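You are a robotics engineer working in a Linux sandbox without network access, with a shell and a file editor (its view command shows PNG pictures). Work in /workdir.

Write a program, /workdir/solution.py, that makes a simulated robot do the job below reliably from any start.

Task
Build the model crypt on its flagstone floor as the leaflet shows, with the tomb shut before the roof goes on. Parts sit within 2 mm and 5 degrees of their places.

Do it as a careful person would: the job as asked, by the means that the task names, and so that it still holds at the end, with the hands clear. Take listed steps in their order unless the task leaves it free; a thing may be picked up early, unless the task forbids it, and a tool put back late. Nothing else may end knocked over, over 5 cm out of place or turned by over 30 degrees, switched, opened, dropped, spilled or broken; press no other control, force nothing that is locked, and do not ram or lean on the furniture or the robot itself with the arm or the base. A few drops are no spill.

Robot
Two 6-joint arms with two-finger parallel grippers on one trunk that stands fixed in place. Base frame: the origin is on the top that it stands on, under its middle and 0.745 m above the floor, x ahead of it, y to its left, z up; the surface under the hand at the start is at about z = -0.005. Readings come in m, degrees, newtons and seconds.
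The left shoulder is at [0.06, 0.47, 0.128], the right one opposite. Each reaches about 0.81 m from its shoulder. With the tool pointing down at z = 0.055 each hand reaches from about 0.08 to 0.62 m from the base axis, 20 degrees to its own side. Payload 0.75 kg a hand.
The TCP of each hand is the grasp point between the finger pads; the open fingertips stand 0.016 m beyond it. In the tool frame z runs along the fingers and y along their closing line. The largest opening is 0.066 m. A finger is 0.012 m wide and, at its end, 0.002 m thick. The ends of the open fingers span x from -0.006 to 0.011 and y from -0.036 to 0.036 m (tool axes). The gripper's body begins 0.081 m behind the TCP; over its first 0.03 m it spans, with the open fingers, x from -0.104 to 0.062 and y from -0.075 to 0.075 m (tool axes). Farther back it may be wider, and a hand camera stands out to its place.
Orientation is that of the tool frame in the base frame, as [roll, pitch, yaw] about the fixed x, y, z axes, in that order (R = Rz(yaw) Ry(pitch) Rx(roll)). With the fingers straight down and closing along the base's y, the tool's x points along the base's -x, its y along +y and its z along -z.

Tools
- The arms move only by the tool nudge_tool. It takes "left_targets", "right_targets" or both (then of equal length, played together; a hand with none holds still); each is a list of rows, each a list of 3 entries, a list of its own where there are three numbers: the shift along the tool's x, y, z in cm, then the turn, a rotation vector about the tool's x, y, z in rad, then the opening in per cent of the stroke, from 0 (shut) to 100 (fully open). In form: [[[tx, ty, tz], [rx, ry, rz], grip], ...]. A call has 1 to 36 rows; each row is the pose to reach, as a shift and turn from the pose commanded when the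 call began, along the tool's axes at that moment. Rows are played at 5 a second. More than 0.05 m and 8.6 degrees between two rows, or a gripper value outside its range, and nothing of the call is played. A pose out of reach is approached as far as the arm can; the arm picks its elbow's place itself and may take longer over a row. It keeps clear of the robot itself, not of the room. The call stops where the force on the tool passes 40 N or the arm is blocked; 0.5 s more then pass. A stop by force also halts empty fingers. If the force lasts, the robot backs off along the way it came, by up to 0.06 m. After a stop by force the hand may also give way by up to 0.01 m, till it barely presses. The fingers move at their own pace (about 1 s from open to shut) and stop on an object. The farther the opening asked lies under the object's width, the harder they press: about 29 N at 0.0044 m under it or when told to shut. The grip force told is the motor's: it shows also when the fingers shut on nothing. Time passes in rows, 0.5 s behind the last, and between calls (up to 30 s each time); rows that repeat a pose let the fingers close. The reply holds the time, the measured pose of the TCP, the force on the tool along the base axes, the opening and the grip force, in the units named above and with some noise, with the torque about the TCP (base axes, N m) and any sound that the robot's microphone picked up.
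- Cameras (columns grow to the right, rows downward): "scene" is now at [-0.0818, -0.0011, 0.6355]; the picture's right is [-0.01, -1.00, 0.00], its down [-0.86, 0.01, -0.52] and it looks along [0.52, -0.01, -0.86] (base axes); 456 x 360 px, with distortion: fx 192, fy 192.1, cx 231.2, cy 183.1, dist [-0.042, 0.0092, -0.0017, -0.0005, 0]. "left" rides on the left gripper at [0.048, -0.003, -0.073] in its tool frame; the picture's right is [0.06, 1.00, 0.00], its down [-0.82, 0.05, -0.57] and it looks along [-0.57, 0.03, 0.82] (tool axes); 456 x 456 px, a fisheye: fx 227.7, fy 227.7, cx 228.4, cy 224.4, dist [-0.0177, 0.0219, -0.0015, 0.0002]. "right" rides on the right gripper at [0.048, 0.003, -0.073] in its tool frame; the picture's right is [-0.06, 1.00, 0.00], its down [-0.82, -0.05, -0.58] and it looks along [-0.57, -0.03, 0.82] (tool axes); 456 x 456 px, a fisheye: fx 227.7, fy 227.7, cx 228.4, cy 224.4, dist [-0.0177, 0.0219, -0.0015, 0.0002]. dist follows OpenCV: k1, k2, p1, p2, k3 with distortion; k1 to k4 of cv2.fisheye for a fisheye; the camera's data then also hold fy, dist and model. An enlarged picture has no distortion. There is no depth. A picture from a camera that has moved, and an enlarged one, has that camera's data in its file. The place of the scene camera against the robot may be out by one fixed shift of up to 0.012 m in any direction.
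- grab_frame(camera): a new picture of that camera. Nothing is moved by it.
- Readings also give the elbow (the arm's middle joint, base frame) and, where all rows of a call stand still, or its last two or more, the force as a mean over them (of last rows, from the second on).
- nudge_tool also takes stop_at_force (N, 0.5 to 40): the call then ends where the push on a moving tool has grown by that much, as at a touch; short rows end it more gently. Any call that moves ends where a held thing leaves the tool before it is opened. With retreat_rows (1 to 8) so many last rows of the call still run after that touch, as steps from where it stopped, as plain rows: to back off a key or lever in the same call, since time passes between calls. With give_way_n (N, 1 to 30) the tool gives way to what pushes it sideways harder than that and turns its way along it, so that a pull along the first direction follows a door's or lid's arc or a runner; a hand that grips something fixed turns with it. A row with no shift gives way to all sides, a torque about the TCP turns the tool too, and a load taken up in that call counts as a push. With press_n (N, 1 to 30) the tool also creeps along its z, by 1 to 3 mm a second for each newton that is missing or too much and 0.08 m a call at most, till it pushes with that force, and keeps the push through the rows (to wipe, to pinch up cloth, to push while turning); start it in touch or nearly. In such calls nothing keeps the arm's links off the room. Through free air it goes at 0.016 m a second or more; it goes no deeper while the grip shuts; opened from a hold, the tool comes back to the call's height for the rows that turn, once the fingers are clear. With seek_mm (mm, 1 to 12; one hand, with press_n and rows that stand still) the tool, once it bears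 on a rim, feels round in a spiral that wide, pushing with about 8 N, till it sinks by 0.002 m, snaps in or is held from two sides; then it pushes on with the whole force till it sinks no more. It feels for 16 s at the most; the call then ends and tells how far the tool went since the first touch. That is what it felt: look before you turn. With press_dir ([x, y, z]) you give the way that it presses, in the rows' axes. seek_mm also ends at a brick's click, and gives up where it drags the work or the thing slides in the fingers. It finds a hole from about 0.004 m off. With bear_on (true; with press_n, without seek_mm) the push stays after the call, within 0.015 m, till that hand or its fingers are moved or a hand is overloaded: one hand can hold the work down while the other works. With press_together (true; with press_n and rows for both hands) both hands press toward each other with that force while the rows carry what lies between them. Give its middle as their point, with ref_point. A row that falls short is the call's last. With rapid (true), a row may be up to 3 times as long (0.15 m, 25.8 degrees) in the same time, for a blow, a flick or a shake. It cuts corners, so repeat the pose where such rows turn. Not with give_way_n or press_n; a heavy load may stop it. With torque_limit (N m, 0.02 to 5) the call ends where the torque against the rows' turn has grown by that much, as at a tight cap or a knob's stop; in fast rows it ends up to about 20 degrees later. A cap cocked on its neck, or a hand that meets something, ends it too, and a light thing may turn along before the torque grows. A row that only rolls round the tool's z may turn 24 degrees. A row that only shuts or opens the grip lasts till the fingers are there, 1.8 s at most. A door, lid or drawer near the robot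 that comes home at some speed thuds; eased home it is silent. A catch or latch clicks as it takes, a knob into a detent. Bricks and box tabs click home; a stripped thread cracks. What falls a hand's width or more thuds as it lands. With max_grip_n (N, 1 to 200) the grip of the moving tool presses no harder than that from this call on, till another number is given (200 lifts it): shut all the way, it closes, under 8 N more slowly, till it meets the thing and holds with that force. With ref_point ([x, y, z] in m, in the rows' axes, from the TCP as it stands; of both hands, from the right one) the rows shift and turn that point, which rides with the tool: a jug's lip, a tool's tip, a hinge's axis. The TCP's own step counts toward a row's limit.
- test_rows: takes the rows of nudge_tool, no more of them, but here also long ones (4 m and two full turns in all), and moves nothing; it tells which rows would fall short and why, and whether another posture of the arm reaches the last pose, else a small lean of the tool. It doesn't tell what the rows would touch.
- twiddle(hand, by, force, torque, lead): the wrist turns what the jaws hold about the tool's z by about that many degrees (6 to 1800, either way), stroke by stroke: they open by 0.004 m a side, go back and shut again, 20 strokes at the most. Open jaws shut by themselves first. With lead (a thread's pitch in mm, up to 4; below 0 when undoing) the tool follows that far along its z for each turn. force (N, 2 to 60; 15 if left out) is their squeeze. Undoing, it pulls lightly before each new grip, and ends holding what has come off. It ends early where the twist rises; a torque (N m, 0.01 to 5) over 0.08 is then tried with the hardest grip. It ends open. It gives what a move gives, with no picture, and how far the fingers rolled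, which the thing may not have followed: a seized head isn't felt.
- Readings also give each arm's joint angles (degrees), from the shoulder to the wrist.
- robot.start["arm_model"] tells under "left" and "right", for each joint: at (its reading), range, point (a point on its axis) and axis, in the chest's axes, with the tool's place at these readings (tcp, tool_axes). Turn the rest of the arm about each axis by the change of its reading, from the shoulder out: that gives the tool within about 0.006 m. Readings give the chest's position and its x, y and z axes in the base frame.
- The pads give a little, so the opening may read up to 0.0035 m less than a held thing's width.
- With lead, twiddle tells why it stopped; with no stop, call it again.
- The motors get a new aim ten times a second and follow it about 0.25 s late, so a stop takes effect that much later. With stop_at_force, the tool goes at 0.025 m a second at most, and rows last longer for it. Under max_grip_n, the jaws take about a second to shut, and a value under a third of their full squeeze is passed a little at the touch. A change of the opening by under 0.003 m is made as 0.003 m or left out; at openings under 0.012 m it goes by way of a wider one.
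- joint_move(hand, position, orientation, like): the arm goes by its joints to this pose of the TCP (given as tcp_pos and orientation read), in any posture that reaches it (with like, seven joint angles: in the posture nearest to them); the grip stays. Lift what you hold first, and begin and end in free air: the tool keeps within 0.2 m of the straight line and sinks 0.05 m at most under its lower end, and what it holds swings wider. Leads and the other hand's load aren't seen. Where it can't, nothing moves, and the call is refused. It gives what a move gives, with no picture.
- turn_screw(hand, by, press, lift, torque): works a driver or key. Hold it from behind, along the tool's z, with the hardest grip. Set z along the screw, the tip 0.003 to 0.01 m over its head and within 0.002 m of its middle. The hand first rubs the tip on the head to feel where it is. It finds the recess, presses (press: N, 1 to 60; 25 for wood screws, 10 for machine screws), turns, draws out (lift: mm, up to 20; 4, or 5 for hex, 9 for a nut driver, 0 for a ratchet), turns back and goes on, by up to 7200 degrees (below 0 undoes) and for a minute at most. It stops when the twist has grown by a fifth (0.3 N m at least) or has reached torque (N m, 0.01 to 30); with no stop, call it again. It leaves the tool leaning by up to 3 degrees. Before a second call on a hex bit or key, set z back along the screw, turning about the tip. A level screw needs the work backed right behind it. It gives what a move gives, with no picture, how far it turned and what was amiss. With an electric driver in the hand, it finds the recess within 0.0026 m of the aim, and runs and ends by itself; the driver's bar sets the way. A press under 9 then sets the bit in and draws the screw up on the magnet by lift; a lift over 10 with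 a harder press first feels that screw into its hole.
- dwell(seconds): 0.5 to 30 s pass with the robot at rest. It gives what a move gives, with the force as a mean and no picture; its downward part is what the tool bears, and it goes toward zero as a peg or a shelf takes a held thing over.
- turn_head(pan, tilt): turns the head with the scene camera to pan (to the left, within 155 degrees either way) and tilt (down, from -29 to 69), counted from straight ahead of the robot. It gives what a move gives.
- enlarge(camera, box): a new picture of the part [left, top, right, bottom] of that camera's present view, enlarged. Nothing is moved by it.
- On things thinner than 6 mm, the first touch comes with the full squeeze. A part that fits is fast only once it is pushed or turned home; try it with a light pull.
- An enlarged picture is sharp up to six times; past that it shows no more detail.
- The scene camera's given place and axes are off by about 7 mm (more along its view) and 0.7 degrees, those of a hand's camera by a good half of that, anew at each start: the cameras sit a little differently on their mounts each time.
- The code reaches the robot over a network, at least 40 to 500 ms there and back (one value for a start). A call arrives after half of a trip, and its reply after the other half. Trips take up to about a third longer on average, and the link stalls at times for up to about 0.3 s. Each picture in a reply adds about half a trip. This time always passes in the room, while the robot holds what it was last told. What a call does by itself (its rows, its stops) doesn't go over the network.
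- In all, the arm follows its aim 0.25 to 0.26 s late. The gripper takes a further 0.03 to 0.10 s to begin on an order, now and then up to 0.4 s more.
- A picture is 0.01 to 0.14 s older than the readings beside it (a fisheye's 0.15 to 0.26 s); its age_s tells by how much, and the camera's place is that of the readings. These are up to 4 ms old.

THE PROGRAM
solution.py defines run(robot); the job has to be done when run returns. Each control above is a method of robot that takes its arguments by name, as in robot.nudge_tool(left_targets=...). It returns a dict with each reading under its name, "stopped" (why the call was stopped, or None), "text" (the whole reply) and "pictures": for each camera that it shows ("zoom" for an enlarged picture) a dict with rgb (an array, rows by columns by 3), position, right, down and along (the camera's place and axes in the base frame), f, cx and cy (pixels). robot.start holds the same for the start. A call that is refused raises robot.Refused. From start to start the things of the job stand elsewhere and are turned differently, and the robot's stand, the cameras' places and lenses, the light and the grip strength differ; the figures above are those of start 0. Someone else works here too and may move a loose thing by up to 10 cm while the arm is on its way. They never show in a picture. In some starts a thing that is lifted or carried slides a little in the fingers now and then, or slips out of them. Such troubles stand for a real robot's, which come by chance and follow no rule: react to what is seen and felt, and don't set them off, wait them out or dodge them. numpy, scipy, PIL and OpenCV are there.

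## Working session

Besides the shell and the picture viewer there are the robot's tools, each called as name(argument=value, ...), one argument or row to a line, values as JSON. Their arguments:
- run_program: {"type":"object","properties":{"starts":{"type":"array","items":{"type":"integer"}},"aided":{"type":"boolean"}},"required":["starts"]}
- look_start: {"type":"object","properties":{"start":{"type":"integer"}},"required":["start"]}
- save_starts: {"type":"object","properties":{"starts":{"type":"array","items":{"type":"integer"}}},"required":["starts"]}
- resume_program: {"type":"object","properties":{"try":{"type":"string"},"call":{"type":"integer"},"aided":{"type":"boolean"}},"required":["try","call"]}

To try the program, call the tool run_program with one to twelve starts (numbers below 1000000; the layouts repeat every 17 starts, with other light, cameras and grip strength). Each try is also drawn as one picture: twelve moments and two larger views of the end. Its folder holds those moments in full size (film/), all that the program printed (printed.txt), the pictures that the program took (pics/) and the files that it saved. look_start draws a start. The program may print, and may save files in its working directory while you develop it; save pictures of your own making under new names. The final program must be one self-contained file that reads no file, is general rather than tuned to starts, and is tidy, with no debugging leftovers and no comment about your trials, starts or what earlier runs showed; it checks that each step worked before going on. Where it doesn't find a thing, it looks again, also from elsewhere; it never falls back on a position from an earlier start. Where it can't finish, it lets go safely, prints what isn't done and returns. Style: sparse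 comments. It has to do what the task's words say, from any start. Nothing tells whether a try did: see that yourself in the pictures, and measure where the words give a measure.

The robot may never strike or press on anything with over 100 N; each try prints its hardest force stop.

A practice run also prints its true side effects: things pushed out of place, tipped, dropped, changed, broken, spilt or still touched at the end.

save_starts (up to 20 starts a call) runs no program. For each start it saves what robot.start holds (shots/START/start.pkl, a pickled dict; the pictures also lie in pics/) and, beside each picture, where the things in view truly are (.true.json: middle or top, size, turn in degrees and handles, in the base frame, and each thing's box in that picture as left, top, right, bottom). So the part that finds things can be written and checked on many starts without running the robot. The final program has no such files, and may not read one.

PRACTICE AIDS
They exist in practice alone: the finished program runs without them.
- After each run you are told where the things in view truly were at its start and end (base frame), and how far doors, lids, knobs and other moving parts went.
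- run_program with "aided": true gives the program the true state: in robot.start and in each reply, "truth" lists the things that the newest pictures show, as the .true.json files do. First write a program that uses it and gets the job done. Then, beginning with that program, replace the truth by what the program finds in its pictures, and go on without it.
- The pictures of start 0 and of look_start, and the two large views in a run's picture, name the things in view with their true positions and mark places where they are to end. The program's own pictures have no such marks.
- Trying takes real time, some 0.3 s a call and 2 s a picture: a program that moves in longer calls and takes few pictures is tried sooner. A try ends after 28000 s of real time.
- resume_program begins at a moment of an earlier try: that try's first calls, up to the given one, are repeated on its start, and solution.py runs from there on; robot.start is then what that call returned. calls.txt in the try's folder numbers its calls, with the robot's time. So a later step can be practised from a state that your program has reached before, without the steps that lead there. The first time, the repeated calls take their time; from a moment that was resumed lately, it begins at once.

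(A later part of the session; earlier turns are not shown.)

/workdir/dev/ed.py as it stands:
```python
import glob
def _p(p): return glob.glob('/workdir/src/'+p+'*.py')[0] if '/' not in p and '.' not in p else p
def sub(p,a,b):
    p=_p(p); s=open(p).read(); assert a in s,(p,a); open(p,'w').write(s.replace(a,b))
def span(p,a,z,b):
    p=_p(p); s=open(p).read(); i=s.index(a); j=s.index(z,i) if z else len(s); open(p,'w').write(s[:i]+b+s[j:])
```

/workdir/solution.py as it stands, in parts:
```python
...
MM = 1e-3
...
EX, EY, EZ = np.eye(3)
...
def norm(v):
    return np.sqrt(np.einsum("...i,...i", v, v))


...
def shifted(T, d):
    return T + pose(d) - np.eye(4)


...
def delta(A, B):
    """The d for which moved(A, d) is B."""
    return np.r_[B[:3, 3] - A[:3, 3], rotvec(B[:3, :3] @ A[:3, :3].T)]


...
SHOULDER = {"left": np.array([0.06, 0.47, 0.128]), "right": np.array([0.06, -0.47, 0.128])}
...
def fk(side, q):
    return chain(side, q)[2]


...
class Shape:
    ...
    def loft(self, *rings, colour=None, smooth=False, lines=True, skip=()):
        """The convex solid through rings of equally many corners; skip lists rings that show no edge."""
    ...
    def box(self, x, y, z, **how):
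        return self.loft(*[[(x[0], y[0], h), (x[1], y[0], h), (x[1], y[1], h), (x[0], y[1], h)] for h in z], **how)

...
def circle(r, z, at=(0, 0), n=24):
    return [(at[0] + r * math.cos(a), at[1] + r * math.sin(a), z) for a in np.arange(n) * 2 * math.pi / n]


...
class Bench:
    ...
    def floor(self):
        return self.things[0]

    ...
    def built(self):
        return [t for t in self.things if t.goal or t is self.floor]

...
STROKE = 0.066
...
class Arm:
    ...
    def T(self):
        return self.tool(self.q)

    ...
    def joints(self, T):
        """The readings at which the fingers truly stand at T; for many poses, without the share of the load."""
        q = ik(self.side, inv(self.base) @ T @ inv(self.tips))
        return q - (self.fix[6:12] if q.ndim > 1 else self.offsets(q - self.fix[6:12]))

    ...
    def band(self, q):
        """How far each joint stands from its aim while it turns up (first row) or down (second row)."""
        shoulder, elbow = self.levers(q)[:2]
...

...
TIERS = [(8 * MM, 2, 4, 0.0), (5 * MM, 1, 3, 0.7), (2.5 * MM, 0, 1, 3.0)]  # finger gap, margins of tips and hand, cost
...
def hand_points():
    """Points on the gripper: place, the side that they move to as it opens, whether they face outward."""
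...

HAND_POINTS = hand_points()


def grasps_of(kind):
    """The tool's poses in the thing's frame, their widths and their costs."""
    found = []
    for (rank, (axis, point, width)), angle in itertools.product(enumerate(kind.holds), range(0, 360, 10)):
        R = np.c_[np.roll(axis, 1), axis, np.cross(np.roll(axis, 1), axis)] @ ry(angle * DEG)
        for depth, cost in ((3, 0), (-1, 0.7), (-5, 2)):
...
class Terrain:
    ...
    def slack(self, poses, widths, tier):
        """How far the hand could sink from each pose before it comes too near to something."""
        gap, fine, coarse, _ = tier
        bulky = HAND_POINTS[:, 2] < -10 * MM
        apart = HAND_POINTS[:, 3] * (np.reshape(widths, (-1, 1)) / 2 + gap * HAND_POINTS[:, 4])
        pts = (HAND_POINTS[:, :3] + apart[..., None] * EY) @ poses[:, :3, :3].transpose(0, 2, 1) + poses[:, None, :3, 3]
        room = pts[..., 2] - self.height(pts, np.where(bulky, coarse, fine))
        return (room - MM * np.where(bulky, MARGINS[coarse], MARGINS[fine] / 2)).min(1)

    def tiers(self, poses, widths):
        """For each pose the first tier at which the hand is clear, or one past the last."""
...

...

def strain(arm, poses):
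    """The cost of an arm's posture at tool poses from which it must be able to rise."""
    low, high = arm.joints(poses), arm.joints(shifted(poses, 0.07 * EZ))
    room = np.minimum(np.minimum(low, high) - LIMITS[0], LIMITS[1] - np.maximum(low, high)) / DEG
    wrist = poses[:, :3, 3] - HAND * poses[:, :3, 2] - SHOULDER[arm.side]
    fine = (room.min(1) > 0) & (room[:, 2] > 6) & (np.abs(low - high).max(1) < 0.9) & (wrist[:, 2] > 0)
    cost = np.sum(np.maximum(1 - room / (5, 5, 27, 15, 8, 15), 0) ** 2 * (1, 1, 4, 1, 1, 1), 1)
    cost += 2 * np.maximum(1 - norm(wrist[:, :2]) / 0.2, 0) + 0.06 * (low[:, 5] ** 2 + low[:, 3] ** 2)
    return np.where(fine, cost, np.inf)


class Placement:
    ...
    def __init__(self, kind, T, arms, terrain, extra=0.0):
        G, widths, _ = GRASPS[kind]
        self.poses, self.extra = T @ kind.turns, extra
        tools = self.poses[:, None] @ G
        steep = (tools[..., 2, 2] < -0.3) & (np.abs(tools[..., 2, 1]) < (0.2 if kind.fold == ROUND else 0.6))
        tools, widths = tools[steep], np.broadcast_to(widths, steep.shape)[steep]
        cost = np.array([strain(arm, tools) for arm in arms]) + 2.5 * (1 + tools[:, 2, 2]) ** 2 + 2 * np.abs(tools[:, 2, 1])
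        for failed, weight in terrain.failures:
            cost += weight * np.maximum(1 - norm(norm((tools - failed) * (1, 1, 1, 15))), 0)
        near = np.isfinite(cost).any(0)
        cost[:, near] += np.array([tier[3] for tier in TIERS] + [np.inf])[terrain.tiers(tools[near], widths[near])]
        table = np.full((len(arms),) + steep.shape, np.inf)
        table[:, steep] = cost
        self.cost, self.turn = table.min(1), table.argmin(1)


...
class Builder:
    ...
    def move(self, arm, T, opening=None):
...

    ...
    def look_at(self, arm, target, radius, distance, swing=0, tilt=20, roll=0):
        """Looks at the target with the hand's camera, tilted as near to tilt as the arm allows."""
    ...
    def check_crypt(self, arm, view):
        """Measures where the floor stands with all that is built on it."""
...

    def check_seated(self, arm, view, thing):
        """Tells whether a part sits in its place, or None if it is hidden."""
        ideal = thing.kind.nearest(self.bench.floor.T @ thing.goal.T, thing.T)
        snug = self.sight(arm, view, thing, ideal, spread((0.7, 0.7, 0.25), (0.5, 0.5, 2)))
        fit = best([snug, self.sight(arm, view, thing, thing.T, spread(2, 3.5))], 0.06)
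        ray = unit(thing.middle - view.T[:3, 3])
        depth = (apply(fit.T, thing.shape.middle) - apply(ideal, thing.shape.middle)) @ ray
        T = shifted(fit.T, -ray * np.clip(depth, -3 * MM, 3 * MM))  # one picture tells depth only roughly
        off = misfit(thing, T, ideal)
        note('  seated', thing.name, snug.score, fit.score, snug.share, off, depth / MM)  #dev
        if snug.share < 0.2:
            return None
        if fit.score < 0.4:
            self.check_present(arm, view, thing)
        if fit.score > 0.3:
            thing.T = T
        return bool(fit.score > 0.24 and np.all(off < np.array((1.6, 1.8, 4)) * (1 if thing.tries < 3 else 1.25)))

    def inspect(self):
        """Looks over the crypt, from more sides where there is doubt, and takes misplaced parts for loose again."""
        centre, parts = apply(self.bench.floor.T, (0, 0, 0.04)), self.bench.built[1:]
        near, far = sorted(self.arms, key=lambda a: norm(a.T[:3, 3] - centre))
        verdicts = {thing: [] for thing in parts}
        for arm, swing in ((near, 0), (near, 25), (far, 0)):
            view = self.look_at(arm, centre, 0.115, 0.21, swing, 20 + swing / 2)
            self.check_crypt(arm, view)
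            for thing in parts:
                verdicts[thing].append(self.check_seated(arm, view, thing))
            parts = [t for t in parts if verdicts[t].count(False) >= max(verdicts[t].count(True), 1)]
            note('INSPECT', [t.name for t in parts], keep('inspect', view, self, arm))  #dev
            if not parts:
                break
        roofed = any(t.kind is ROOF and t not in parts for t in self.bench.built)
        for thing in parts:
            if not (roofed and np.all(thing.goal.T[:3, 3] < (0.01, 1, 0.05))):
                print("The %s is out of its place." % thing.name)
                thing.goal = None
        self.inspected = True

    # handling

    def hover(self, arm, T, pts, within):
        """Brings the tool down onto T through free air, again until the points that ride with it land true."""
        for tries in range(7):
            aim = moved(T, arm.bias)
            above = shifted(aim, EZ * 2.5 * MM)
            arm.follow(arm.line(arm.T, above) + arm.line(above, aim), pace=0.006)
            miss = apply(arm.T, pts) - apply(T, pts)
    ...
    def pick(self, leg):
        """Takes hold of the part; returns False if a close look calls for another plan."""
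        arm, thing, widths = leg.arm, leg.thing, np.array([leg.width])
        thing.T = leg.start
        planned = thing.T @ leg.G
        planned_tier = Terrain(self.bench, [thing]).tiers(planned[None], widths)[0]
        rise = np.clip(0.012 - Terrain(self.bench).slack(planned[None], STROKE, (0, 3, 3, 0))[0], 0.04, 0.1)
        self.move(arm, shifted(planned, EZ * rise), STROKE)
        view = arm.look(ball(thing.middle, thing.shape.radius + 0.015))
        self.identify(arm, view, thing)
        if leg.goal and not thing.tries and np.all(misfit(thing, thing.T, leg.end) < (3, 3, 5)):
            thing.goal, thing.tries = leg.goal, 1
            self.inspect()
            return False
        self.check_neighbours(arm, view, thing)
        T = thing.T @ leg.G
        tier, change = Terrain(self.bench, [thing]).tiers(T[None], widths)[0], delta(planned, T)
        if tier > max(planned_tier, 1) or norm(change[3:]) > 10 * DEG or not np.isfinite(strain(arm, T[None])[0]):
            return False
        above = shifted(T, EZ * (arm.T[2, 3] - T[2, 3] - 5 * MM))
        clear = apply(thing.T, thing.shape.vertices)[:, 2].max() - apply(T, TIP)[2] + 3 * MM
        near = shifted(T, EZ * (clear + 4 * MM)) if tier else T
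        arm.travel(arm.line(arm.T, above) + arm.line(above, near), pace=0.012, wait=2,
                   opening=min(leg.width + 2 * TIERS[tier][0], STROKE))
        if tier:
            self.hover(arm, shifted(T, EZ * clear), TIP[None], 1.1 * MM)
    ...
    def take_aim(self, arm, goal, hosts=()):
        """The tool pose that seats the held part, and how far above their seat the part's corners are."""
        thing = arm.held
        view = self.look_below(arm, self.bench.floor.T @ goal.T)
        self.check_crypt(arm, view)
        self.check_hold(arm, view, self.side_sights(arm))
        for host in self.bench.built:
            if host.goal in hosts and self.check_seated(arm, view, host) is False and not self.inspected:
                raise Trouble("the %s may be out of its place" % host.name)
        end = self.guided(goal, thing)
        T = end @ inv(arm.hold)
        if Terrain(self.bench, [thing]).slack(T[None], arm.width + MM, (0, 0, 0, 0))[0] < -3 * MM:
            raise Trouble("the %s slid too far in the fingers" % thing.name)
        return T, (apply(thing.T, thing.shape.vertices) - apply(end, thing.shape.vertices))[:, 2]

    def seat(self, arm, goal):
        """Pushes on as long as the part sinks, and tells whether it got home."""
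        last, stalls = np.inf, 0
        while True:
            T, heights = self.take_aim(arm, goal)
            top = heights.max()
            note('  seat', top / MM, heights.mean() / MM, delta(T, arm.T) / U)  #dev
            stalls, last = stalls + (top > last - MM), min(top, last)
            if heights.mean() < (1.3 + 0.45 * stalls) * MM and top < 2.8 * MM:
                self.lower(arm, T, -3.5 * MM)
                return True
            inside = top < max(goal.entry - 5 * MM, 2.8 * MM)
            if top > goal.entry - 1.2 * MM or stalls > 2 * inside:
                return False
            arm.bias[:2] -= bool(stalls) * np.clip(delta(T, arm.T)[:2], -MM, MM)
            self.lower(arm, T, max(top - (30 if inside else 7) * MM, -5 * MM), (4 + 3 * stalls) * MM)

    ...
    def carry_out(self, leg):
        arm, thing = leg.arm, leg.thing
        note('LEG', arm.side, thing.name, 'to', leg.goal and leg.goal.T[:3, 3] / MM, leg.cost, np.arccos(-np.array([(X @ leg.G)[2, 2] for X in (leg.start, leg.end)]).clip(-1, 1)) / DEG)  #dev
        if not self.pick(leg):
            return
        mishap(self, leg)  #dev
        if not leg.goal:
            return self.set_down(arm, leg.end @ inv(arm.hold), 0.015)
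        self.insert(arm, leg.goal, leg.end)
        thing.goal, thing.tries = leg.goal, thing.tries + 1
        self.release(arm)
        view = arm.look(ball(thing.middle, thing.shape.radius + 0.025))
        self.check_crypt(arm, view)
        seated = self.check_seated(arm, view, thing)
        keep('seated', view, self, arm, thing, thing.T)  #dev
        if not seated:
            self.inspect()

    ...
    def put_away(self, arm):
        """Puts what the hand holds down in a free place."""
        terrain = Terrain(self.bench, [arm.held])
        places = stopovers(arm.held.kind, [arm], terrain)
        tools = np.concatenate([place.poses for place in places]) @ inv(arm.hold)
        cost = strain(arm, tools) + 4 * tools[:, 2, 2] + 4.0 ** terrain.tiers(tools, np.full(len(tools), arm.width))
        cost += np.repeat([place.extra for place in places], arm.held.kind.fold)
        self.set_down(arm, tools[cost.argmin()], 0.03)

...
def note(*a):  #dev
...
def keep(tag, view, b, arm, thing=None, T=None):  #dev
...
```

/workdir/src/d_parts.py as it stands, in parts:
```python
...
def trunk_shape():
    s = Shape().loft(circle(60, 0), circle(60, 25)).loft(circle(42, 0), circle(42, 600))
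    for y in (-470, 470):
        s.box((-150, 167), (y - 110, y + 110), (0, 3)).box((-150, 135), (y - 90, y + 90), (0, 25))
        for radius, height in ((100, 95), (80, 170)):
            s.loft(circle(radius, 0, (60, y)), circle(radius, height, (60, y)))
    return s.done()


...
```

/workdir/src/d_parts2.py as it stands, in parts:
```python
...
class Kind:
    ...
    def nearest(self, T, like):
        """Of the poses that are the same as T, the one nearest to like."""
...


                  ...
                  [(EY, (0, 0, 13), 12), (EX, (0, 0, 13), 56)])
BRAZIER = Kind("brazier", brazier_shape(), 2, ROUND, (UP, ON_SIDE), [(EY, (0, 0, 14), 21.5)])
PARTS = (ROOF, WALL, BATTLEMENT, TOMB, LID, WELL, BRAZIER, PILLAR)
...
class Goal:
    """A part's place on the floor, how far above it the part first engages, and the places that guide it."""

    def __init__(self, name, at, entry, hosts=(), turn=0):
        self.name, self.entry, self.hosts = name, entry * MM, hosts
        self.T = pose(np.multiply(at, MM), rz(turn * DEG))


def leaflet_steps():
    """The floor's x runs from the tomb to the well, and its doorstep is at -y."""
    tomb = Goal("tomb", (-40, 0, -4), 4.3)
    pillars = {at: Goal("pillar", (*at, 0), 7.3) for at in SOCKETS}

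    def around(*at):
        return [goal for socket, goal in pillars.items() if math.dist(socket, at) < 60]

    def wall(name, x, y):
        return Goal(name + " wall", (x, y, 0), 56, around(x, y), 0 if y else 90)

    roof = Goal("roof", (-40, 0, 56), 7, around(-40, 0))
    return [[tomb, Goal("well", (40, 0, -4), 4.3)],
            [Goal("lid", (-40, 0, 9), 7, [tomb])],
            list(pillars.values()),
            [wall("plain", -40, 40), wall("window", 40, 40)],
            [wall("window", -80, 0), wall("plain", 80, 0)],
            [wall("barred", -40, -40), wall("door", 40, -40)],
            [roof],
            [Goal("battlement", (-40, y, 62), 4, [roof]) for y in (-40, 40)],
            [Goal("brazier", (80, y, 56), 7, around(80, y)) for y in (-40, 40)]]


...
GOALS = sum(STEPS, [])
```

```bash
cd /workdir/dev && cat > e1.py <<'E'
from ed import *
sub('/workdir/src/d_parts.py','''.box((-150, 135), (y - 90, y + 90), (0, 25))
        for radius, height in ((100, 95), (80, 170)):
            s.loft(circle(radius, 0, (60, y)), circle(radius, height, (60, y)))''','''.box((-150, 138), (y - 76, y + 76), (0, 88))
        s.loft(circle(70, 0, (60, y)), circle(70, 170, (60, y)))''')
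sub('/workdir/src/d_parts2.py',"[(EY, (0, 0, 14), 21.5)]","[(EY, (0, 0, 14), 21.5), (EY, (0, 0, 8), 20.5), (EY, (0, 0, 4), 20.5)]")
sub('h','''HAND_POINTS = hand_points()
''','''HAND_POINTS = hand_points()


def hand_at(poses, widths, gap):
    """The gripper's points at each pose, with the fingers' backs a gap farther out than the width asks."""
    apart = HAND_POINTS[:, 3] * (np.reshape(widths, (-1, 1)) / 2 + gap * HAND_POINTS[:, 4])
    return (HAND_POINTS[:, :3] + apart[..., None] * EY) @ poses[:, :3, :3].transpose(0, 2, 1) + poses[:, None, :3, 3]
''')
span('h',"        apart = HAND_POINTS[:, 3] * (np.reshape(widths, (-1, 1)) / 2 + gap * HAND_POINTS[:, 4])\n        pts","        room = pts","        pts = hand_at(poses, widths, gap)\n")
sub('h','''def strain(arm, poses):
''','''def base_room(arm, poses, widths):
    """How far the hand stays from the box round its arm's base, which the robot doesn't let it enter."""
    room = np.ones(len(poses))
    near = norm(poses[:, :2, 3] - SHOULDER[arm.side][:2]) < 0.24
    if near.any():
        aims = np.array([fk(arm.side, q - arm.band(q).mean(0)) for q in arm.joints(poses[near])])
        pts = hand_at(aims, np.broadcast_to(widths, near.shape)[near], TIERS[0][0]) - SHOULDER[arm.side] * EY
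        room[near] = norm(np.maximum(np.abs(pts) - (0.162, 0.093, 0.082), 0)).min(1)
    return room


def strain(arm, poses, widths):
''')
sub('h','''    return np.where(fine, cost, np.inf)''','''    cost[fine] += np.interp(base_room(arm, poses[fine], widths[fine]), (0.5 * MM, 3 * MM, 9 * MM), (5, 2, 0), left=np.inf)
    return np.where(fine, cost, np.inf)''')
sub('h',"strain(arm, tools) for","strain(arm, tools, widths) for")
sub('i',"strain(arm, T[None])[0]","strain(arm, T[None], widths)[0]")
sub('i',"        cost = strain(arm, tools) + 4 * tools[:, 2, 2] + 4.0 ** terrain.tiers(tools, np.full(len(tools), arm.width))\n",
"        widths = np.full(len(tools), arm.width)\n        cost = strain(arm, tools, widths) + 4 * tools[:, 2, 2] + 4.0 ** terrain.tiers(tools, widths)\n")
sub('i',"        self.move(arm, shifted(planned, EZ * rise), STROKE)\n","        if base_room(arm, planned[None], STROKE)[0] < 5 * MM:\n            rise = 0.09\n        self.move(arm, shifted(planned, EZ * rise), STROKE)\n")
# weighted verdicts
span('i',"    def check_seated","        ideal = thing.kind.nearest(self.bench.floor.T @ thing.goal.T",'''    def check_seated(self, arm, view, thing):
        """How much the picture speaks for (up to 1) or against (down to -1) a part sitting in its place."""
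''')
sub('i',"        if snug.share < 0.2:\n            return None\n","        if snug.share < 0.2:\n            return 0\n")
sub('i',"        return bool(fit.score > 0.24 and np.all(off < np.array((1.6, 1.8, 4)) * (1 if thing.tries < 3 else 1.25)))\n",
"        fine = fit.score > 0.24 and np.all(off < np.array((1.6, 1.8, 4)) * (1 if thing.tries < 3 else 1.25))\n        return snug.share if fine else -snug.share\n")
span('i',"        verdicts = {thing: []","    # handling",'''        verdicts = dict.fromkeys(parts, 0)
        for arm, swing in ((near, 0), (near, 25), (far, 0)):
            view = self.look_at(arm, centre, 0.115, 0.21, swing, 20 + swing / 2)
            self.check_crypt(arm, view)
            for thing in parts:
                verdicts[thing] += self.check_seated(arm, view, thing)
            parts = [t for t in parts if verdicts[t] < 0]
            note('INSPECT', [t.name for t in parts], keep('inspect', view, self, arm))  #dev
            if not parts:
                break
        for thing in sorted(parts, key=lambda t: -GOALS.index(t.goal)):
            if verdicts[thing] < -0.5:
                print("The %s is out of its place." % thing.name)
                if not any(thing.goal in t.goal.locks for t in self.bench.built[1:]):
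                    thing.goal = None
        self.inspected = True

''')
sub('i',"self.check_seated(arm, view, host) is False and","self.check_seated(arm, view, host) < -0.35 and")
sub('i',"        if not seated:\n","        if seated <= 0:\n")
sub('/workdir/src/d_parts2.py','''    """A part's place on the floor, how far above it the part first engages, and the places that guide it."""
''','''    """A part's place on the floor, and how far above it the part first engages.

    hosts: the places that guide it. locks: the places whose parts can't come out once it is in.
    """
''')
sub('/workdir/src/d_parts2.py',"self.name, self.entry, self.hosts = name, entry * MM, hosts","self.name, self.entry, self.hosts, self.locks = name, entry * MM, hosts, list(hosts)")
span('/workdir/src/d_parts2.py','    roof = Goal("roof"',"            [Goal(\"battlement\"",'''    walls = [[wall("plain", -40, 40), wall("window", 40, 40)],
             [wall("window", -80, 0), wall("plain", 80, 0)],
             [wall("barred", -40, -40), wall("door", 40, -40)]]
    lid, roof = Goal("lid", (-40, 0, 9), 7, [tomb]), Goal("roof", (-40, 0, 56), 7, around(-40, 0))
    roof.locks += [tomb, lid] + [pair[0] for pair in walls]
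    return [[tomb, Goal("well", (40, 0, -4), 4.3)], [lid], list(pillars.values()), *walls, [roof],
''')
E
python3 e1.py; timeout 550 python3 p1.py 107 110 105 20 109 114 103 | cut -c1-330; cd ..; cat src/*.py > solution.py; bash dev/lg.sh 023_start109 438 622 130 | grep -v "crypt\|side\|lower"
```

```text
    route is tight 41.0000000000001 14
107 5 10s 21 Lto:0.1 Lwe:0.3 Lli:0.5 Lpi:0.1 Lpi:0.1 Rpi:0.1 Lpi:0.8 Rpi:0.0 Lpi:0.1 Lpl:0.8 Rwi:0.8 Lwi:0.1 Rpl:0.2 Lba:0.1 Rdo:0.1 Rro:0.7 Rba:1.4 Rba:1.1 Rbr:0.0 Rbr>>6.6(28/30 t00) Lbr:0.7
    route is tight 55.00000000000001 35
110 8 12s 22 Lto:0.1 Lwe:0.2 Lli:0.2 Lpi:0.0 Lpi:0.0 Lpi:0.0 Lpi>>6.7(28/30 t10) Rpi:0.8 Lpi:0.8 Lpi:0.0 Lpl:0.2 Lwi:0.2 Rpl:0.3 Rwi>>2.6(10/10 t00) Lwi:0.1 Lba:0.1 Rdo:0.1 Rro:1.0 Rba:1.6(40/40 t01) Rba:1.2 Rbr:0.0 Rbr:0.0
105 3 7s 20 Lto:0.7 Lwe:0.6 Lli:1.1 Rpi:0.2 Lpi:0.2 Rpi:0.2 Rpi:0.1 Lpi:0.0 Rpi:1.4 Rwi:0.8 Lpl:1.2 Rpl:0.2 Lwi:0.8 Rdo:0.2 Lba:0.8 Rro:0.6 Rba:1.5 Rba:0.8 Rbr:0.0 Rbr:0.0
20 3 7s 20 Lto:0.3 Lwe:0.5 Lli:1.1 Lpi:0.1 Rpi:0.2 Rpi:0.4 Rpi:1.3 Rpi:0.1 Lpi:0.1 Rwi:1.0 Lpl:1.1 Rpl:0.1 Lwi:0.9 Rdo:0.2 Lba:0.3 Rro:0.7 Rba:2.3(50/50 t00) Rba:0.8 Rbr:0.0 Rbr:0.0
109 7 9s 20 Lto:0.3 Lwe:0.1 Lli:0.9 Lpi:0.0 Rpi:0.1 Lpi:2.3(32/60 t00) Lpi:0.8 Rpi:0.0 Lpi:2.3(32/60 t00) Rpl:0.2 Rwi:0.3 Lwi:0.8 Lpl:0.1 Lba:0.2 Rdo:0.2 Rro:0.1 Rba:1.0 Rba:1.1 Rbr:0.0 Rbr:1.2
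114 12 12s 23 Lto:0.3 Lwe:0.1 Lli:0.5 Lpi:0.0 Lpi:1.0 Lpi:0.0 Lpi:0.1 Lpi:0.0 Lpi>>3.3(2/0 t00) Rpi:0.7 Lpl:0.7 Lwi:0.2 Rpl:1.8(29/30 t01) Rwi>>3.4(13/10 t00) Lwi:0.7 Lba:0.1 Ldo:1.1 Rro:2.8(50/50 t10) Rba:1.1 Rba>>3.1(1/0 t00) Lba:0.5 Lbr:0.4 Rbr:0.1
    route is tight 49.0 29
103 1 8s 20 Lto:0.2 Lwe:0.1 Lli:1.0 Lpi:0.1 Lpi:1.7(31/60 t10) Lpi:0.1 Lpi:0.0 Lpi:0.1 Lpi:0.1 Lpl:0.9 Rwi:0.1 Lwi:0.8 Rpl:0.1 Lba:0.1 Ldo:1.3 Rro:0.4 Rba:1.0 Rba:0.7 Rbr:0.3 Rbr:0.0
438   seated pillar 0.57 0.57 0.96 [0.3 0.3 1.3] 0.45
438 LEG left pillar to None 4.83 [12.9 10.0]
450 identify pillar 0.52 0.56 1.00 [0.1 -1.4 -4.4 -7.7 7.1 0.2] k66
450 LEG right pillar to None 4.24 [9.7 10.0]
472 identify pillar 0.59 0.59 1.00 [-0.8 0.0 -0.6 -0.2 0.2 -0.4] k67
476   down 0 0.47 [-0.1 -0.1 -0.1 -0.0 0.3 0.2] [0.6 -0.3 -0.0 0.2 -0.4 -0.2]
478   grip 19.10 [-0.8 0.4 0.1 -0.6 -0.5 -0.3]
496 recheck floor 0.67 [0.4 0.0 0.5 0.1 -0.0 0.0]
496 survey k68 {} []
515   seated pillar 0.51 0.51 0.99 [0.4 0.3 0.5] 0.34
515   seated tomb 0.62 0.62 0.09 [0.2 0.0 0.2] -0.00
515   seated well 0.59 0.59 0.90 [0.2 0.1 0.0] -0.15
515   seated pillar 0.48 0.48 0.98 [0.3 0.0 1.5] 0.06
515   seated lid 0.53 0.53 1.00 [0.7 0.2 0.3] -0.26
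515   seated pillar 0.57 0.57 0.99 [0.3 0.1 0.2] -0.10
515   seated pillar 0.50 0.50 0.99 [0.3 0.2 0.2] 0.21
515   seated pillar 0.52 0.52 0.99 [0.1 0.1 0.9] 0.14
515 INSPECT [] k69
515 LEG left pillar to [80.0 40.0 0.0] 1.63 [49.9 39.9]
529 identify pillar 0.47 0.47 1.00 [-0.4 -0.2 -1.3 0.3 0.5 -0.5] k70
538   hover 3 [1.0 -0.4 -1.1] [-1.1 -0.3 5.0 -0.3 0.1 0.0]
540   down 1 0.44 [0.2 -0.7 0.3 -0.0 0.1 0.2] [0.2 -1.4 1.4 0.2 -0.3 0.1]
542   grip 19.10 [1.2 -0.6 0.2 0.0 -0.4 -0.2]
552   hold 0.55 [54.6 54.6 54.5] 0.95 [0.4 -0.4 -0.9 0.6 -0.1 0.2] k71 k72
556   hover 2 [0.4 -0.4 -2.5] [-0.6 0.6 1.5 -0.1 0.0 0.1]
558   hold 0.57 [57.1 57.0 57.0] 0.97 [-1.0 0.2 -0.8 -0.3 -1.9 -0.2] k73 k74
558   seat 6.78 6.56 [0.8 -1.4 6.8 1.1 0.0 -0.2]
561   hold 0.56 [55.9 55.9 55.9] 0.98 [0.0 0.2 -0.1 -0.3 -0.0 -0.1] k75 k76
564   hover 1 [-0.1 -0.8 -0.1] [-0.6 0.9 1.5 -0.1 -0.0 0.1]
565   hold 0.51 [50.8 50.7 50.6] 0.98 [-0.6 0.3 -0.4 -0.4 -1.0 0.0] k77 k78
565   seat 6.94 6.87 [0.7 -1.2 7.0 0.4 -0.0 -0.4]
569   hold 0.50 [49.7 49.7 49.8] 0.98 [-0.0 0.0 0.1 -0.1 0.0 0.0] k79 k80
573   hover 2 [-0.1 -0.3 -1.0] [-0.8 1.2 2.7 -0.0 0.1 0.1]
574   hold 0.51 [50.8 50.8 50.7] 0.98 [-0.1 0.0 -0.3 -0.0 -0.3 -0.0] k81 k82
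574   seat 7.04 6.91 [0.3 -0.6 6.8 -0.3 -0.4 -0.3]
578   hold 0.51 [50.6 50.7 50.7] 0.98 [0.0 -0.0 0.1 -0.0 0.0 0.0] k83 k84
581   hover 1 [0.1 -0.1 1.1] [-0.8 1.2 2.2 0.1 0.1 0.1]
582   hold 0.51 [51.2 51.4 51.2] 0.98 [-0.0 -0.0 -0.2 0.0 -0.1 -0.0] k85 k86
582   seat 6.25 6.07 [-0.1 0.8 5.9 -0.7 -0.4 0.4]
585   hold 0.50 [49.7 49.7 49.6] 0.98 [-0.0 0.0 0.1 -0.0 0.0 -0.0] k87 k88
597   hover 7 [0.7 -0.3 1.4] [-1.6 -0.3 2.1 -0.2 0.0 -0.1]
598   hold 0.52 [52.3 52.2 52.2] 0.98 [-0.2 -0.0 -0.3 -0.0 -0.5 -0.0] k89 k90
598   seat 6.38 6.36 [0.1 -0.3 6.3 -0.1 0.0 0.3]
601   hold 0.50 [49.8 49.8 49.8] 0.98 [-0.0 0.0 0.1 -0.1 0.0 0.1] k91 k92
606   hover 2 [-0.1 -0.1 1.1] [-1.5 0.2 1.9 -0.2 0.0 -0.0]
607   hold 0.57 [57.4 57.4 57.4] 0.98 [-0.1 -0.2 0.1 0.3 -0.1 -0.1] k93 k94
607   seat 7.91 7.70 [1.8 -2.8 7.5 -0.9 -0.2 0.8]
610   hold 0.50 [49.8 49.9 50.1] 0.98 [0.1 0.3 -0.2 -0.4 0.0 0.1] k95 k96
614   hover 2 [-0.1 -0.3 -0.9] [-1.8 0.7 0.8 0.0 0.1 -0.1]
615   hold 0.52 [51.6 51.7 51.6] 0.97 [0.0 -0.0 -0.2 0.0 -0.0 0.0] k97 k98
615   seat 3.47 3.37 [-0.5 0.6 3.3 -0.4 -0.2 0.3]
618   hold 0.53 [53.0 53.0 53.0] 0.97 [0.1 -0.1 0.1 0.1 0.1 -0.0] k99 k100
618   seat 0.04 -0.02 [-0.4 -0.1 -0.1 -0.2 -0.1 0.4]
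621 INSERTED pillar 7
```

```bash
cd /workdir/dev && cat > e1.py <<'E'
from ed import *
sub('i',"            top = heights.max()\n","            top, astray = heights.max(), delta(T, arm.T)[:2]\n")
sub('i',"            if top > goal.entry - 1.2 * MM or stalls","            if top > goal.entry - np.clip(norm(astray), 0.4 * MM, 1.2 * MM) or stalls")
sub('i',"np.clip(delta(T, arm.T)[:2], -MM, MM)","np.clip(astray, -MM, MM)")
E
python3 e1.py; cd ..; cat src/*.py > solution.py
```

```text
(no output)
```

run_program(
  starts=[107,110,111,113,117,118],
)

```text
start 107: the program ran to its end; ended at 924 s after 583 calls; force stops 0; side effects: none; picture: runs/025_start107/film.png
truly, at the start (base frame, m): crypt floor middle [0.406, -0.001, 0.009], turned -94.0 degrees; crypt pillar middle [0.24, 0.271, 0.043], turned -91.0 degrees; crypt pillar middle [0.206, 0.062, 0.036], turned -177.0 degrees; crypt pillar middle [0.23, 0.121, 0.036], turned -7.0 degrees; crypt pillar middle [0.141, 0.236, 0.002], turned 80.0 degrees; crypt pillar middle [0.296, 0.121, 0.036], turned -138.0 degrees; crypt pillar middle [0.277, 0.068, 0.036], turned -173.0 degrees; plain wall middle [0.476, 0.197, 0.034], turned -91.0 degrees; window wall middle [0.342, -0.232, 0.034], turned -91.0 degrees; window wall middle [0.426, 0.197, 0.034], turned -91.0 degrees; plain wall middle [0.292, -0.232, 0.034], turned -91.0 degrees; barred wall middle [0.376, 0.198, 0.034], turned -91.0 degrees; door wall middle [0.242, -0.231, 0.034], turned -91.0 degrees; stone tomb middle [0.338, 0.333, 0.011], turned -91.0 degrees; tomb lid middle [0.443, 0.363, 0.01], turned -48.0 degrees; stone well middle [0.269, 0.382, 0.012], turned 175.0 degrees
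truly, at the end (base frame, m): crypt floor middle [0.406, -0.002, 0.009], turned -94.0 degrees; crypt pillar middle [0.376, 0.08, 0.044], turned -95.0 degrees; crypt pillar middle [0.366, -0.079, 0.044], turned 176.0 degrees; crypt pillar middle [0.446, -0.084, 0.044], turned -4.0 degrees; crypt pillar middle [0.45, -0.005, 0.044], turned -4.0 degrees; crypt pillar middle [0.456, 0.075, 0.044], turned -93.0 degrees; crypt pillar middle [0.371, 0.0, 0.044], turned 176.0 degrees; plain wall middle [0.453, 0.035, 0.044], turned -94.0 degrees; window wall middle [0.448, -0.044, 0.044], turned -93.0 degrees; window wall middle [0.416, 0.078, 0.044], turned -4.0 degrees; plain wall middle [0.406, -0.082, 0.044], turned 177.0 degrees; barred wall middle [0.373, 0.04, 0.044], turned -94.0 degrees; door wall middle [0.368, -0.039, 0.044], turned -93.0 degrees; stone tomb middle [0.413, 0.038, 0.023], turned -94.0 degrees; tomb lid middle [0.414, 0.038, 0.036], turned -94.0 degrees; stone well middle [0.409, -0.042, 0.024], turned 85.0 degrees
0.1 0.2] -0.04
918   seated battlement 0.54 0.54 0.86 [0.6 0.3 1.0] -0.29
918   seated pillar 0.40 0.40 0.45 [0.1 0.0 1.2] -0.01
918   seated pillar 0.37 0.37 0.38 [0.1 0.1 0.4] 0.07
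918   seated plain wall 0.00 0.00 0.00 [0.0 0.0 0.0] 0.00
918   seated pillar 0.30 0.30 0.22 [0.0 0.0 0.1] 0.01
918   seated pillar 0.39 0.39 0.16 [0.6 0.0 0.4] 0.03
918   seated brazier 0.69 0.69 1.00 [0.3 0.4 0.0] 0.45
918   seated brazier 0.00 0.00 0.00 [0.0 0.0 0.0] 0.00
918 INSPECT [] k171
The crypt is built.

start 110: the program ran to its end; ended at 1004 s after 750 calls; force stops 0; side effects: none; picture: runs/025_start110/film.png
truly, at the start (base frame, m): crypt floor middle [0.341, 0.056, 0.016], turned -86.0 degrees; crypt pillar middle [0.171, 0.318, 0.034], turned 116.0 degrees; crypt pillar middle [0.209, 0.093, 0.043], turned 87.0 degrees; crypt pillar middle [0.23, 0.231, 0.05], turned -86.0 degrees; crypt pillar middle [0.25, 0.157, 0.018], turned -170.0 degrees; crypt pillar middle [0.146, 0.201, 0.009], turned 90.0 degrees; crypt pillar middle [0.177, 0.158, 0.034], turned 70.0 degrees; plain wall middle [0.464, 0.281, 0.041], turned -86.0 degrees; window wall middle [0.367, -0.158, 0.041], turned -86.0 degrees; window wall middle [0.414, 0.277, 0.041], turned -86.0 degrees; plain wall middle [0.317, -0.162, 0.041], turned -86.0 degrees; barred wall middle [0.364, 0.273, 0.041], turned -86.0 degrees; door wall middle [0.267, -0.166, 0.041], turned -86.0 degrees; stone tomb middle [0.301, 0.412, 0.018], turned -55.0 degrees; tomb lid middle [0.44, 0.415, 0.018], turned -156.0 degrees; stone well middle [0.183, 0.448, 0.019], turned -3.0 degrees
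truly, at the end (base frame, m): crypt floor middle [0.341, 0.056, 0.016], turned -86.0 degrees; crypt pillar middle [0.38, 0.139, 0.051], turned 94.0 degrees; crypt pillar middle [0.312, -0.027, 0.051], turned 95.0 degrees; crypt pillar middle [0.3, 0.133, 0.051], turned -86.0 degrees; crypt pillar middle [0.386, 0.059, 0.051], turned 4.0 degrees; crypt pillar middle [0.392, -0.021, 0.051], turned -86.0 degrees; crypt pillar middle [0.306, 0.053, 0.051], turned 94.0 degrees; plain wall middle [0.383, 0.098, 0.051], turned -86.0 degrees; window wall middle [0.34, 0.136, 0.051], turned 4.0 degrees; window wall middle [0.389, 0.018, 0.051], turned -85.0 degrees; plain wall middle [0.352, -0.024, 0.051], turned -176.0 degrees; barred wall middle [0.303, 0.093, 0.051], turned -86.0 degrees; door wall middle [0.309, 0.014, 0.051], turned -85.0 degrees; stone tomb middle [0.343, 0.095, 0.03], turned -86.0 degrees; tomb lid middle [0.343, 0.095, 0.044], turned -86.0 degrees; stone well middle [0.349, 0.016, 0.031], turned -145.0 degrees
 0.1 0.6] 0.10
998   seated brazier 0.56 0.56 1.00 [0.8 0.2 0.2] 0.13
998   seated pillar 0.44 0.89 0.07 [2.5 0.3 4.0] 0.13
998   seated brazier 0.69 0.69 0.96 [0.9 0.6 0.1] 0.58
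998   seated pillar 0.47 0.47 0.69 [0.6 0.1 0.4] 0.13
998   seated battlement 0.56 0.56 0.90 [0.2 0.2 1.4] -0.19
998   seated pillar 0.44 0.44 0.31 [0.3 0.0 1.2] 0.03
998   seated battlement 0.59 0.66 0.60 [0.6 0.7 1.8] 0.16
998   seated pillar 0.28 0.28 0.39 [0.5 0.1 0.2] -0.07
998 INSPECT [] k224
The crypt is built.

start 111: the program ran to its end; ended at 796 s after 557 calls; force stops 0; side effects: none; picture: runs/025_start111/film.png
truly, at the start (base frame, m): crypt floor middle [0.32, 0.026, 0.009], turned -93.0 degrees; crypt pillar middle [0.148, 0.129, 0.002], turned -122.0 degrees; crypt pillar middle [0.2, 0.278, 0.036], turned -95.0 degrees; crypt pillar middle [0.204, -0.061, 0.036], turned -156.0 degrees; crypt pillar middle [0.287, 0.173, 0.036], turned 179.0 degrees; crypt pillar middle [0.291, 0.263, 0.043], turned -93.0 degrees; crypt pillar middle [0.173, 0.165, 0.027], turned 106.0 degrees; plain wall middle [0.472, 0.233, 0.034], turned -93.0 degrees; window wall middle [0.318, -0.189, 0.034], turned -93.0 degrees; window wall middle [0.422, 0.236, 0.034], turned -93.0 degrees; plain wall middle [0.269, -0.186, 0.034], turned -93.0 degrees; barred wall middle [0.372, 0.239, 0.034], turned -93.0 degrees; door wall middle [0.219, -0.183, 0.034], turned -93.0 degrees; stone tomb middle [0.325, 0.414, 0.011], turned -77.0 degrees; tomb lid middle [0.438, 0.34, 0.011], turned 111.0 degrees; stone well middle [0.245, 0.424, 0.012], turned 108.0 degrees
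truly, at the end (base frame, m): crypt floor middle [0.321, 0.026, 0.009], turned -93.0 degrees; crypt pillar middle [0.361, -0.056, 0.044], turned 87.0 degrees; crypt pillar middle [0.29, 0.108, 0.044], turned -93.0 degrees; crypt pillar middle [0.281, -0.052, 0.044], turned 177.0 degrees; crypt pillar middle [0.366, 0.024, 0.044], turned 177.0 degrees; crypt pillar middle [0.37, 0.103, 0.044], turned 177.0 degrees; crypt pillar middle [0.286, 0.028, 0.044], turned 87.0 degrees; plain wall middle [0.368, 0.064, 0.044], turned -94.0 degrees; window wall middle [0.33, 0.105, 0.044], turned -3.0 degrees; window wall middle [0.363, -0.017, 0.044], turned -93.0 degrees; plain wall middle [0.321, -0.054, 0.044], turned 177.0 degrees; barred wall middle [0.288, 0.068, 0.044], turned -94.0 degrees; door wall middle [0.283, -0.013, 0.044], turned -93.0 degrees; stone tomb middle [0.328, 0.065, 0.023], turned -93.0 degrees; tomb lid middle [0.329, 0.065, 0.037], turned 87.0 degrees; stone well middle [0.324, -0.015, 0.024], turned -33.0 degrees
6 [0.3 0.4 0.7] 0.53
789   seated pillar 0.39 0.39 0.66 [0.2 0.0 0.8] 0.03
789   seated brazier 0.63 0.70 0.87 [0.5 0.4 0.2] -0.49
789   seated pillar 0.46 0.46 0.37 [0.2 0.0 0.6] 0.01
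789   seated lid 0.00 0.00 0.00 [0.0 0.0 0.0] 0.00
789   seated pillar 0.30 0.30 0.40 [0.1 0.0 0.2] -0.02
789   seated pillar 0.82 0.82 0.04 [0.5 0.0 0.3] 0.02
789   seated battlement 0.59 0.59 0.51 [0.3 0.3 0.3] 0.34
789   seated brazier 0.60 0.67 0.89 [0.2 0.1 0.0] -1.22
789 INSPECT [] k171
The crypt is built.

start 113: the program ran to its end; ended at 823 s after 584 calls; force stops 0; side effects: none; picture: runs/025_start113/film.png
truly, at the start (base frame, m): crypt floor middle [0.342, 0.019, 0.011], turned -87.0 degrees; crypt pillar middle [0.125, 0.254, 0.004], turned 84.0 degrees; crypt pillar middle [0.148, 0.163, 0.004], turned -104.0 degrees; crypt pillar middle [0.233, 0.04, 0.038], turned -9.0 degrees; crypt pillar middle [0.193, 0.275, 0.038], turned 174.0 degrees; crypt pillar middle [0.209, 0.096, 0.038], turned -100.0 degrees; crypt pillar middle [0.213, -0.006, 0.038], turned 34.0 degrees; plain wall middle [0.469, 0.242, 0.036], turned -87.0 degrees; window wall middle [0.365, -0.195, 0.036], turned -87.0 degrees; window wall middle [0.419, 0.239, 0.036], turned -87.0 degrees; plain wall middle [0.315, -0.198, 0.036], turned -87.0 degrees; barred wall middle [0.369, 0.236, 0.036], turned -87.0 degrees; door wall middle [0.265, -0.201, 0.036], turned -87.0 degrees; stone tomb middle [0.337, 0.341, 0.013], turned -153.0 degrees; tomb lid middle [0.389, 0.411, 0.012], turned 87.0 degrees; stone well middle [0.05, 0.316, 0.005], turned 99.0 degrees
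truly, at the end (base frame, m): crypt floor middle [0.342, 0.019, 0.011], turned -87.0 degrees; crypt pillar middle [0.387, 0.021, 0.046], turned -87.0 degrees; crypt pillar middle [0.312, -0.063, 0.046], turned 94.0 degrees; crypt pillar middle [0.307, 0.017, 0.046], turned 4.0 degrees; crypt pillar middle [0.383, 0.101, 0.046], turned -176.0 degrees; crypt pillar middle [0.303, 0.096, 0.046], turned -87.0 degrees; crypt pillar middle [0.392, -0.058, 0.046], turned 93.0 degrees; plain wall middle [0.385, 0.061, 0.046], turned -87.0 degrees; window wall middle [0.39, -0.018, 0.046], turned -86.0 degrees; window wall middle [0.343, 0.098, 0.046], turned 3.0 degrees; plain wall middle [0.353, -0.061, 0.046], turned -176.0 degrees; barred wall middle [0.305, 0.056, 0.046], turned -87.0 degrees; door wall middle [0.31, -0.024, 0.046], turned -87.0 degrees; stone tomb middle [0.345, 0.058, 0.025], turned -87.0 degrees; tomb lid middle [0.345, 0.058, 0.038], turned 93.0 degrees; stone well middle [0.35, -0.021, 0.026], turned -102.0 degrees
0.4 0.2 1.2] 0.18
817   seated battlement 0.57 0.64 0.54 [0.6 0.4 1.2] 0.34
817   seated pillar 0.43 0.43 0.44 [0.0 0.0 0.4] 0.02
817   seated pillar 0.40 0.40 0.14 [0.3 0.0 0.4] 0.01
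817   seated tomb 0.00 0.00 0.00 [0.0 0.0 0.0] 0.00
817   seated battlement 0.56 0.56 0.85 [0.1 0.2 1.2] -0.20
817   seated pillar 0.00 0.00 0.00 [0.0 0.0 0.0] 0.00
817   seated brazier 0.53 0.53 0.91 [0.6 0.2 0.1] 0.08
817   seated brazier 0.68 0.68 0.85 [0.6 0.6 0.1] 0.61
817 INSPECT [] k169
The crypt is built.

start 117: the program ran to its end; ended at 923 s after 610 calls; force stops 0; side effects: none; picture: runs/025_start117/film.png
truly, at the start (base frame, m): crypt floor middle [0.333, -0.102, 0.015], turned -8.0 degrees; crypt pillar middle [0.136, 0.103, 0.008], turned 146.0 degrees; crypt pillar middle [0.267, 0.014, 0.042], turned -95.0 degrees; crypt pillar middle [0.132, 0.054, 0.008], turned -44.0 degrees; crypt pillar middle [0.194, -0.005, 0.042], turned -104.0 degrees; crypt pillar middle [0.165, 0.16, 0.033], turned 77.0 degrees; crypt pillar middle [0.132, -0.163, 0.008], turned 115.0 degrees; plain wall middle [0.46, 0.138, 0.04], turned -92.0 degrees; window wall middle [0.314, -0.287, 0.04], turned -92.0 degrees; window wall middle [0.41, 0.14, 0.04], turned -92.0 degrees; plain wall middle [0.264, -0.286, 0.04], turned -92.0 degrees; barred wall middle [0.36, 0.141, 0.04], turned -92.0 degrees; door wall middle [0.214, -0.284, 0.04], turned -92.0 degrees; stone tomb middle [0.325, 0.278, 0.017], turned -92.0 degrees; tomb lid middle [0.396, 0.239, 0.016], turned -165.0 degrees; stone well middle [0.196, 0.316, 0.018], turned -19.0 degrees
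truly, at the end (base frame, m): crypt floor middle [0.333, -0.102, 0.015], turned -8.0 degrees; crypt pillar middle [0.249, -0.126, 0.05], turned -97.0 degrees; crypt pillar middle [0.339, -0.057, 0.05], turned -98.0 degrees; crypt pillar middle [0.418, -0.068, 0.05], turned -97.0 degrees; crypt pillar middle [0.328, -0.136, 0.05], turned -98.0 degrees; crypt pillar middle [0.26, -0.047, 0.05], turned 84.0 degrees; crypt pillar middle [0.408, -0.147, 0.05], turned -8.0 degrees; plain wall middle [0.413, -0.107, 0.05], turned -97.0 degrees; window wall middle [0.378, -0.062, 0.05], turned 172.0 degrees; window wall middle [0.255, -0.087, 0.05], turned -98.0 degrees; plain wall middle [0.299, -0.051, 0.05], turned 172.0 degrees; barred wall middle [0.289, -0.131, 0.05], turned 172.0 degrees; door wall middle [0.368, -0.141, 0.05], turned 173.0 degrees; stone tomb middle [0.294, -0.092, 0.029], turned 172.0 degrees; tomb lid middle [0.295, -0.093, 0.042], turned 172.0 degrees; stone well middle [0.373, -0.103, 0.03], turned 52.0 degrees
0.0] 0.00
918   seated pillar 0.51 0.51 0.48 [0.4 0.3 0.8] 0.36
918   seated battlement 0.65 0.65 0.56 [0.3 0.2 0.9] -0.29
918   seated pillar 0.41 0.41 0.63 [1.2 0.5 0.6] -0.42
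918   seated battlement 0.54 0.61 0.87 [0.6 0.2 1.5] -1.63
918   seated plain wall 0.30 0.30 0.66 [0.2 0.1 1.3] 0.16
918   seated pillar 0.00 0.00 0.00 [0.0 0.0 0.0] 0.00
918   seated brazier 0.63 0.63 1.00 [0.4 0.6 0.0] 0.72
918   seated brazier 0.53 0.53 0.19 [0.3 0.0 0.0] 0.01
918 INSPECT [] k175
The crypt is built.

start 118: the program ran to its end; ended at 898 s after 566 calls; force stops 0; side effects: none; picture: runs/025_start118/film.png
truly, at the start (base frame, m): crypt floor middle [0.393, -0.037, 0.015], turned -90.0 degrees; crypt pillar middle [0.22, 0.018, 0.042], turned -50.0 degrees; crypt pillar middle [0.199, -0.048, 0.042], turned -170.0 degrees; crypt pillar middle [0.124, 0.039, 0.008], turned 71.0 degrees; crypt pillar middle [0.26, 0.248, 0.049], turned -87.0 degrees; crypt pillar middle [0.213, 0.1, 0.042], turned -154.0 degrees; crypt pillar middle [0.275, 0.05, 0.042], turned 74.0 degrees; plain wall middle [0.446, 0.185, 0.04], turned -87.0 degrees; window wall middle [0.337, -0.25, 0.04], turned -87.0 degrees; window wall middle [0.396, 0.183, 0.04], turned -87.0 degrees; plain wall middle [0.287, -0.253, 0.04], turned -87.0 degrees; barred wall middle [0.346, 0.18, 0.04], turned -87.0 degrees; door wall middle [0.237, -0.255, 0.04], turned -87.0 degrees; stone tomb middle [0.3, 0.313, 0.017], turned -87.0 degrees; tomb lid middle [0.401, 0.319, 0.016], turned 150.0 degrees; stone well middle [0.117, 0.149, 0.009], turned 171.0 degrees
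truly, at the end (base frame, m): crypt floor middle [0.393, -0.037, 0.015], turned -90.0 degrees; crypt pillar middle [0.438, -0.117, 0.05], turned -90.0 degrees; crypt pillar middle [0.359, -0.117, 0.05], turned 91.0 degrees; crypt pillar middle [0.358, -0.037, 0.05], turned 0.0 degrees; crypt pillar middle [0.358, 0.043, 0.05], turned -180.0 degrees; crypt pillar middle [0.438, -0.037, 0.05], turned 0.0 degrees; plain wall middle [0.438, 0.003, 0.05], turned -90.0 degrees; window wall middle [0.438, -0.077, 0.05], turned -89.0 degrees; window wall middle [0.398, 0.043, 0.05], turned 180.0 degrees; plain wall middle [0.399, -0.117, 0.05], turned 180.0 degrees; barred wall middle [0.358, 0.003, 0.05], turned -90.0 degrees; door wall middle [0.358, -0.077, 0.05], turned -90.0 degrees; stone tomb middle [0.399, 0.003, 0.029], turned 90.0 degrees; tomb lid middle [0.399, 0.003, 0.042], turned 90.0 degrees; stone well middle [0.399, -0.077, 0.03], turned 136.0 degrees; crypt roof middle [0.398, 0.003, 0.097], turned -90.0 degrees
ted battlement 0.52 0.52 0.43 [0.5 0.4 0.4] 0.47
889   seated pillar 0.47 0.47 0.36 [0.4 0.2 1.2] -0.24
889   seated pillar 0.00 0.00 0.00 [0.0 0.0 0.0] 0.00
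889   seated plain wall 0.03 0.12 0.02 [0.9 0.3 1.3] -0.30
889   seated pillar 0.21 0.21 0.39 [0.3 0.0 0.2] 0.02
889   seated brazier 0.51 0.51 0.93 [0.6 0.2 0.1] 0.15
889 INSPECT ['pillar'] k166
893   crypt 0.45 700 [-0.7 -0.1 -0.1 0.0 0.2 0.2]
893   seated pillar 0.28 0.28 0.41 [0.1 0.1 0.3] -0.04
893 INSPECT [] k167
The crypt is built.
```

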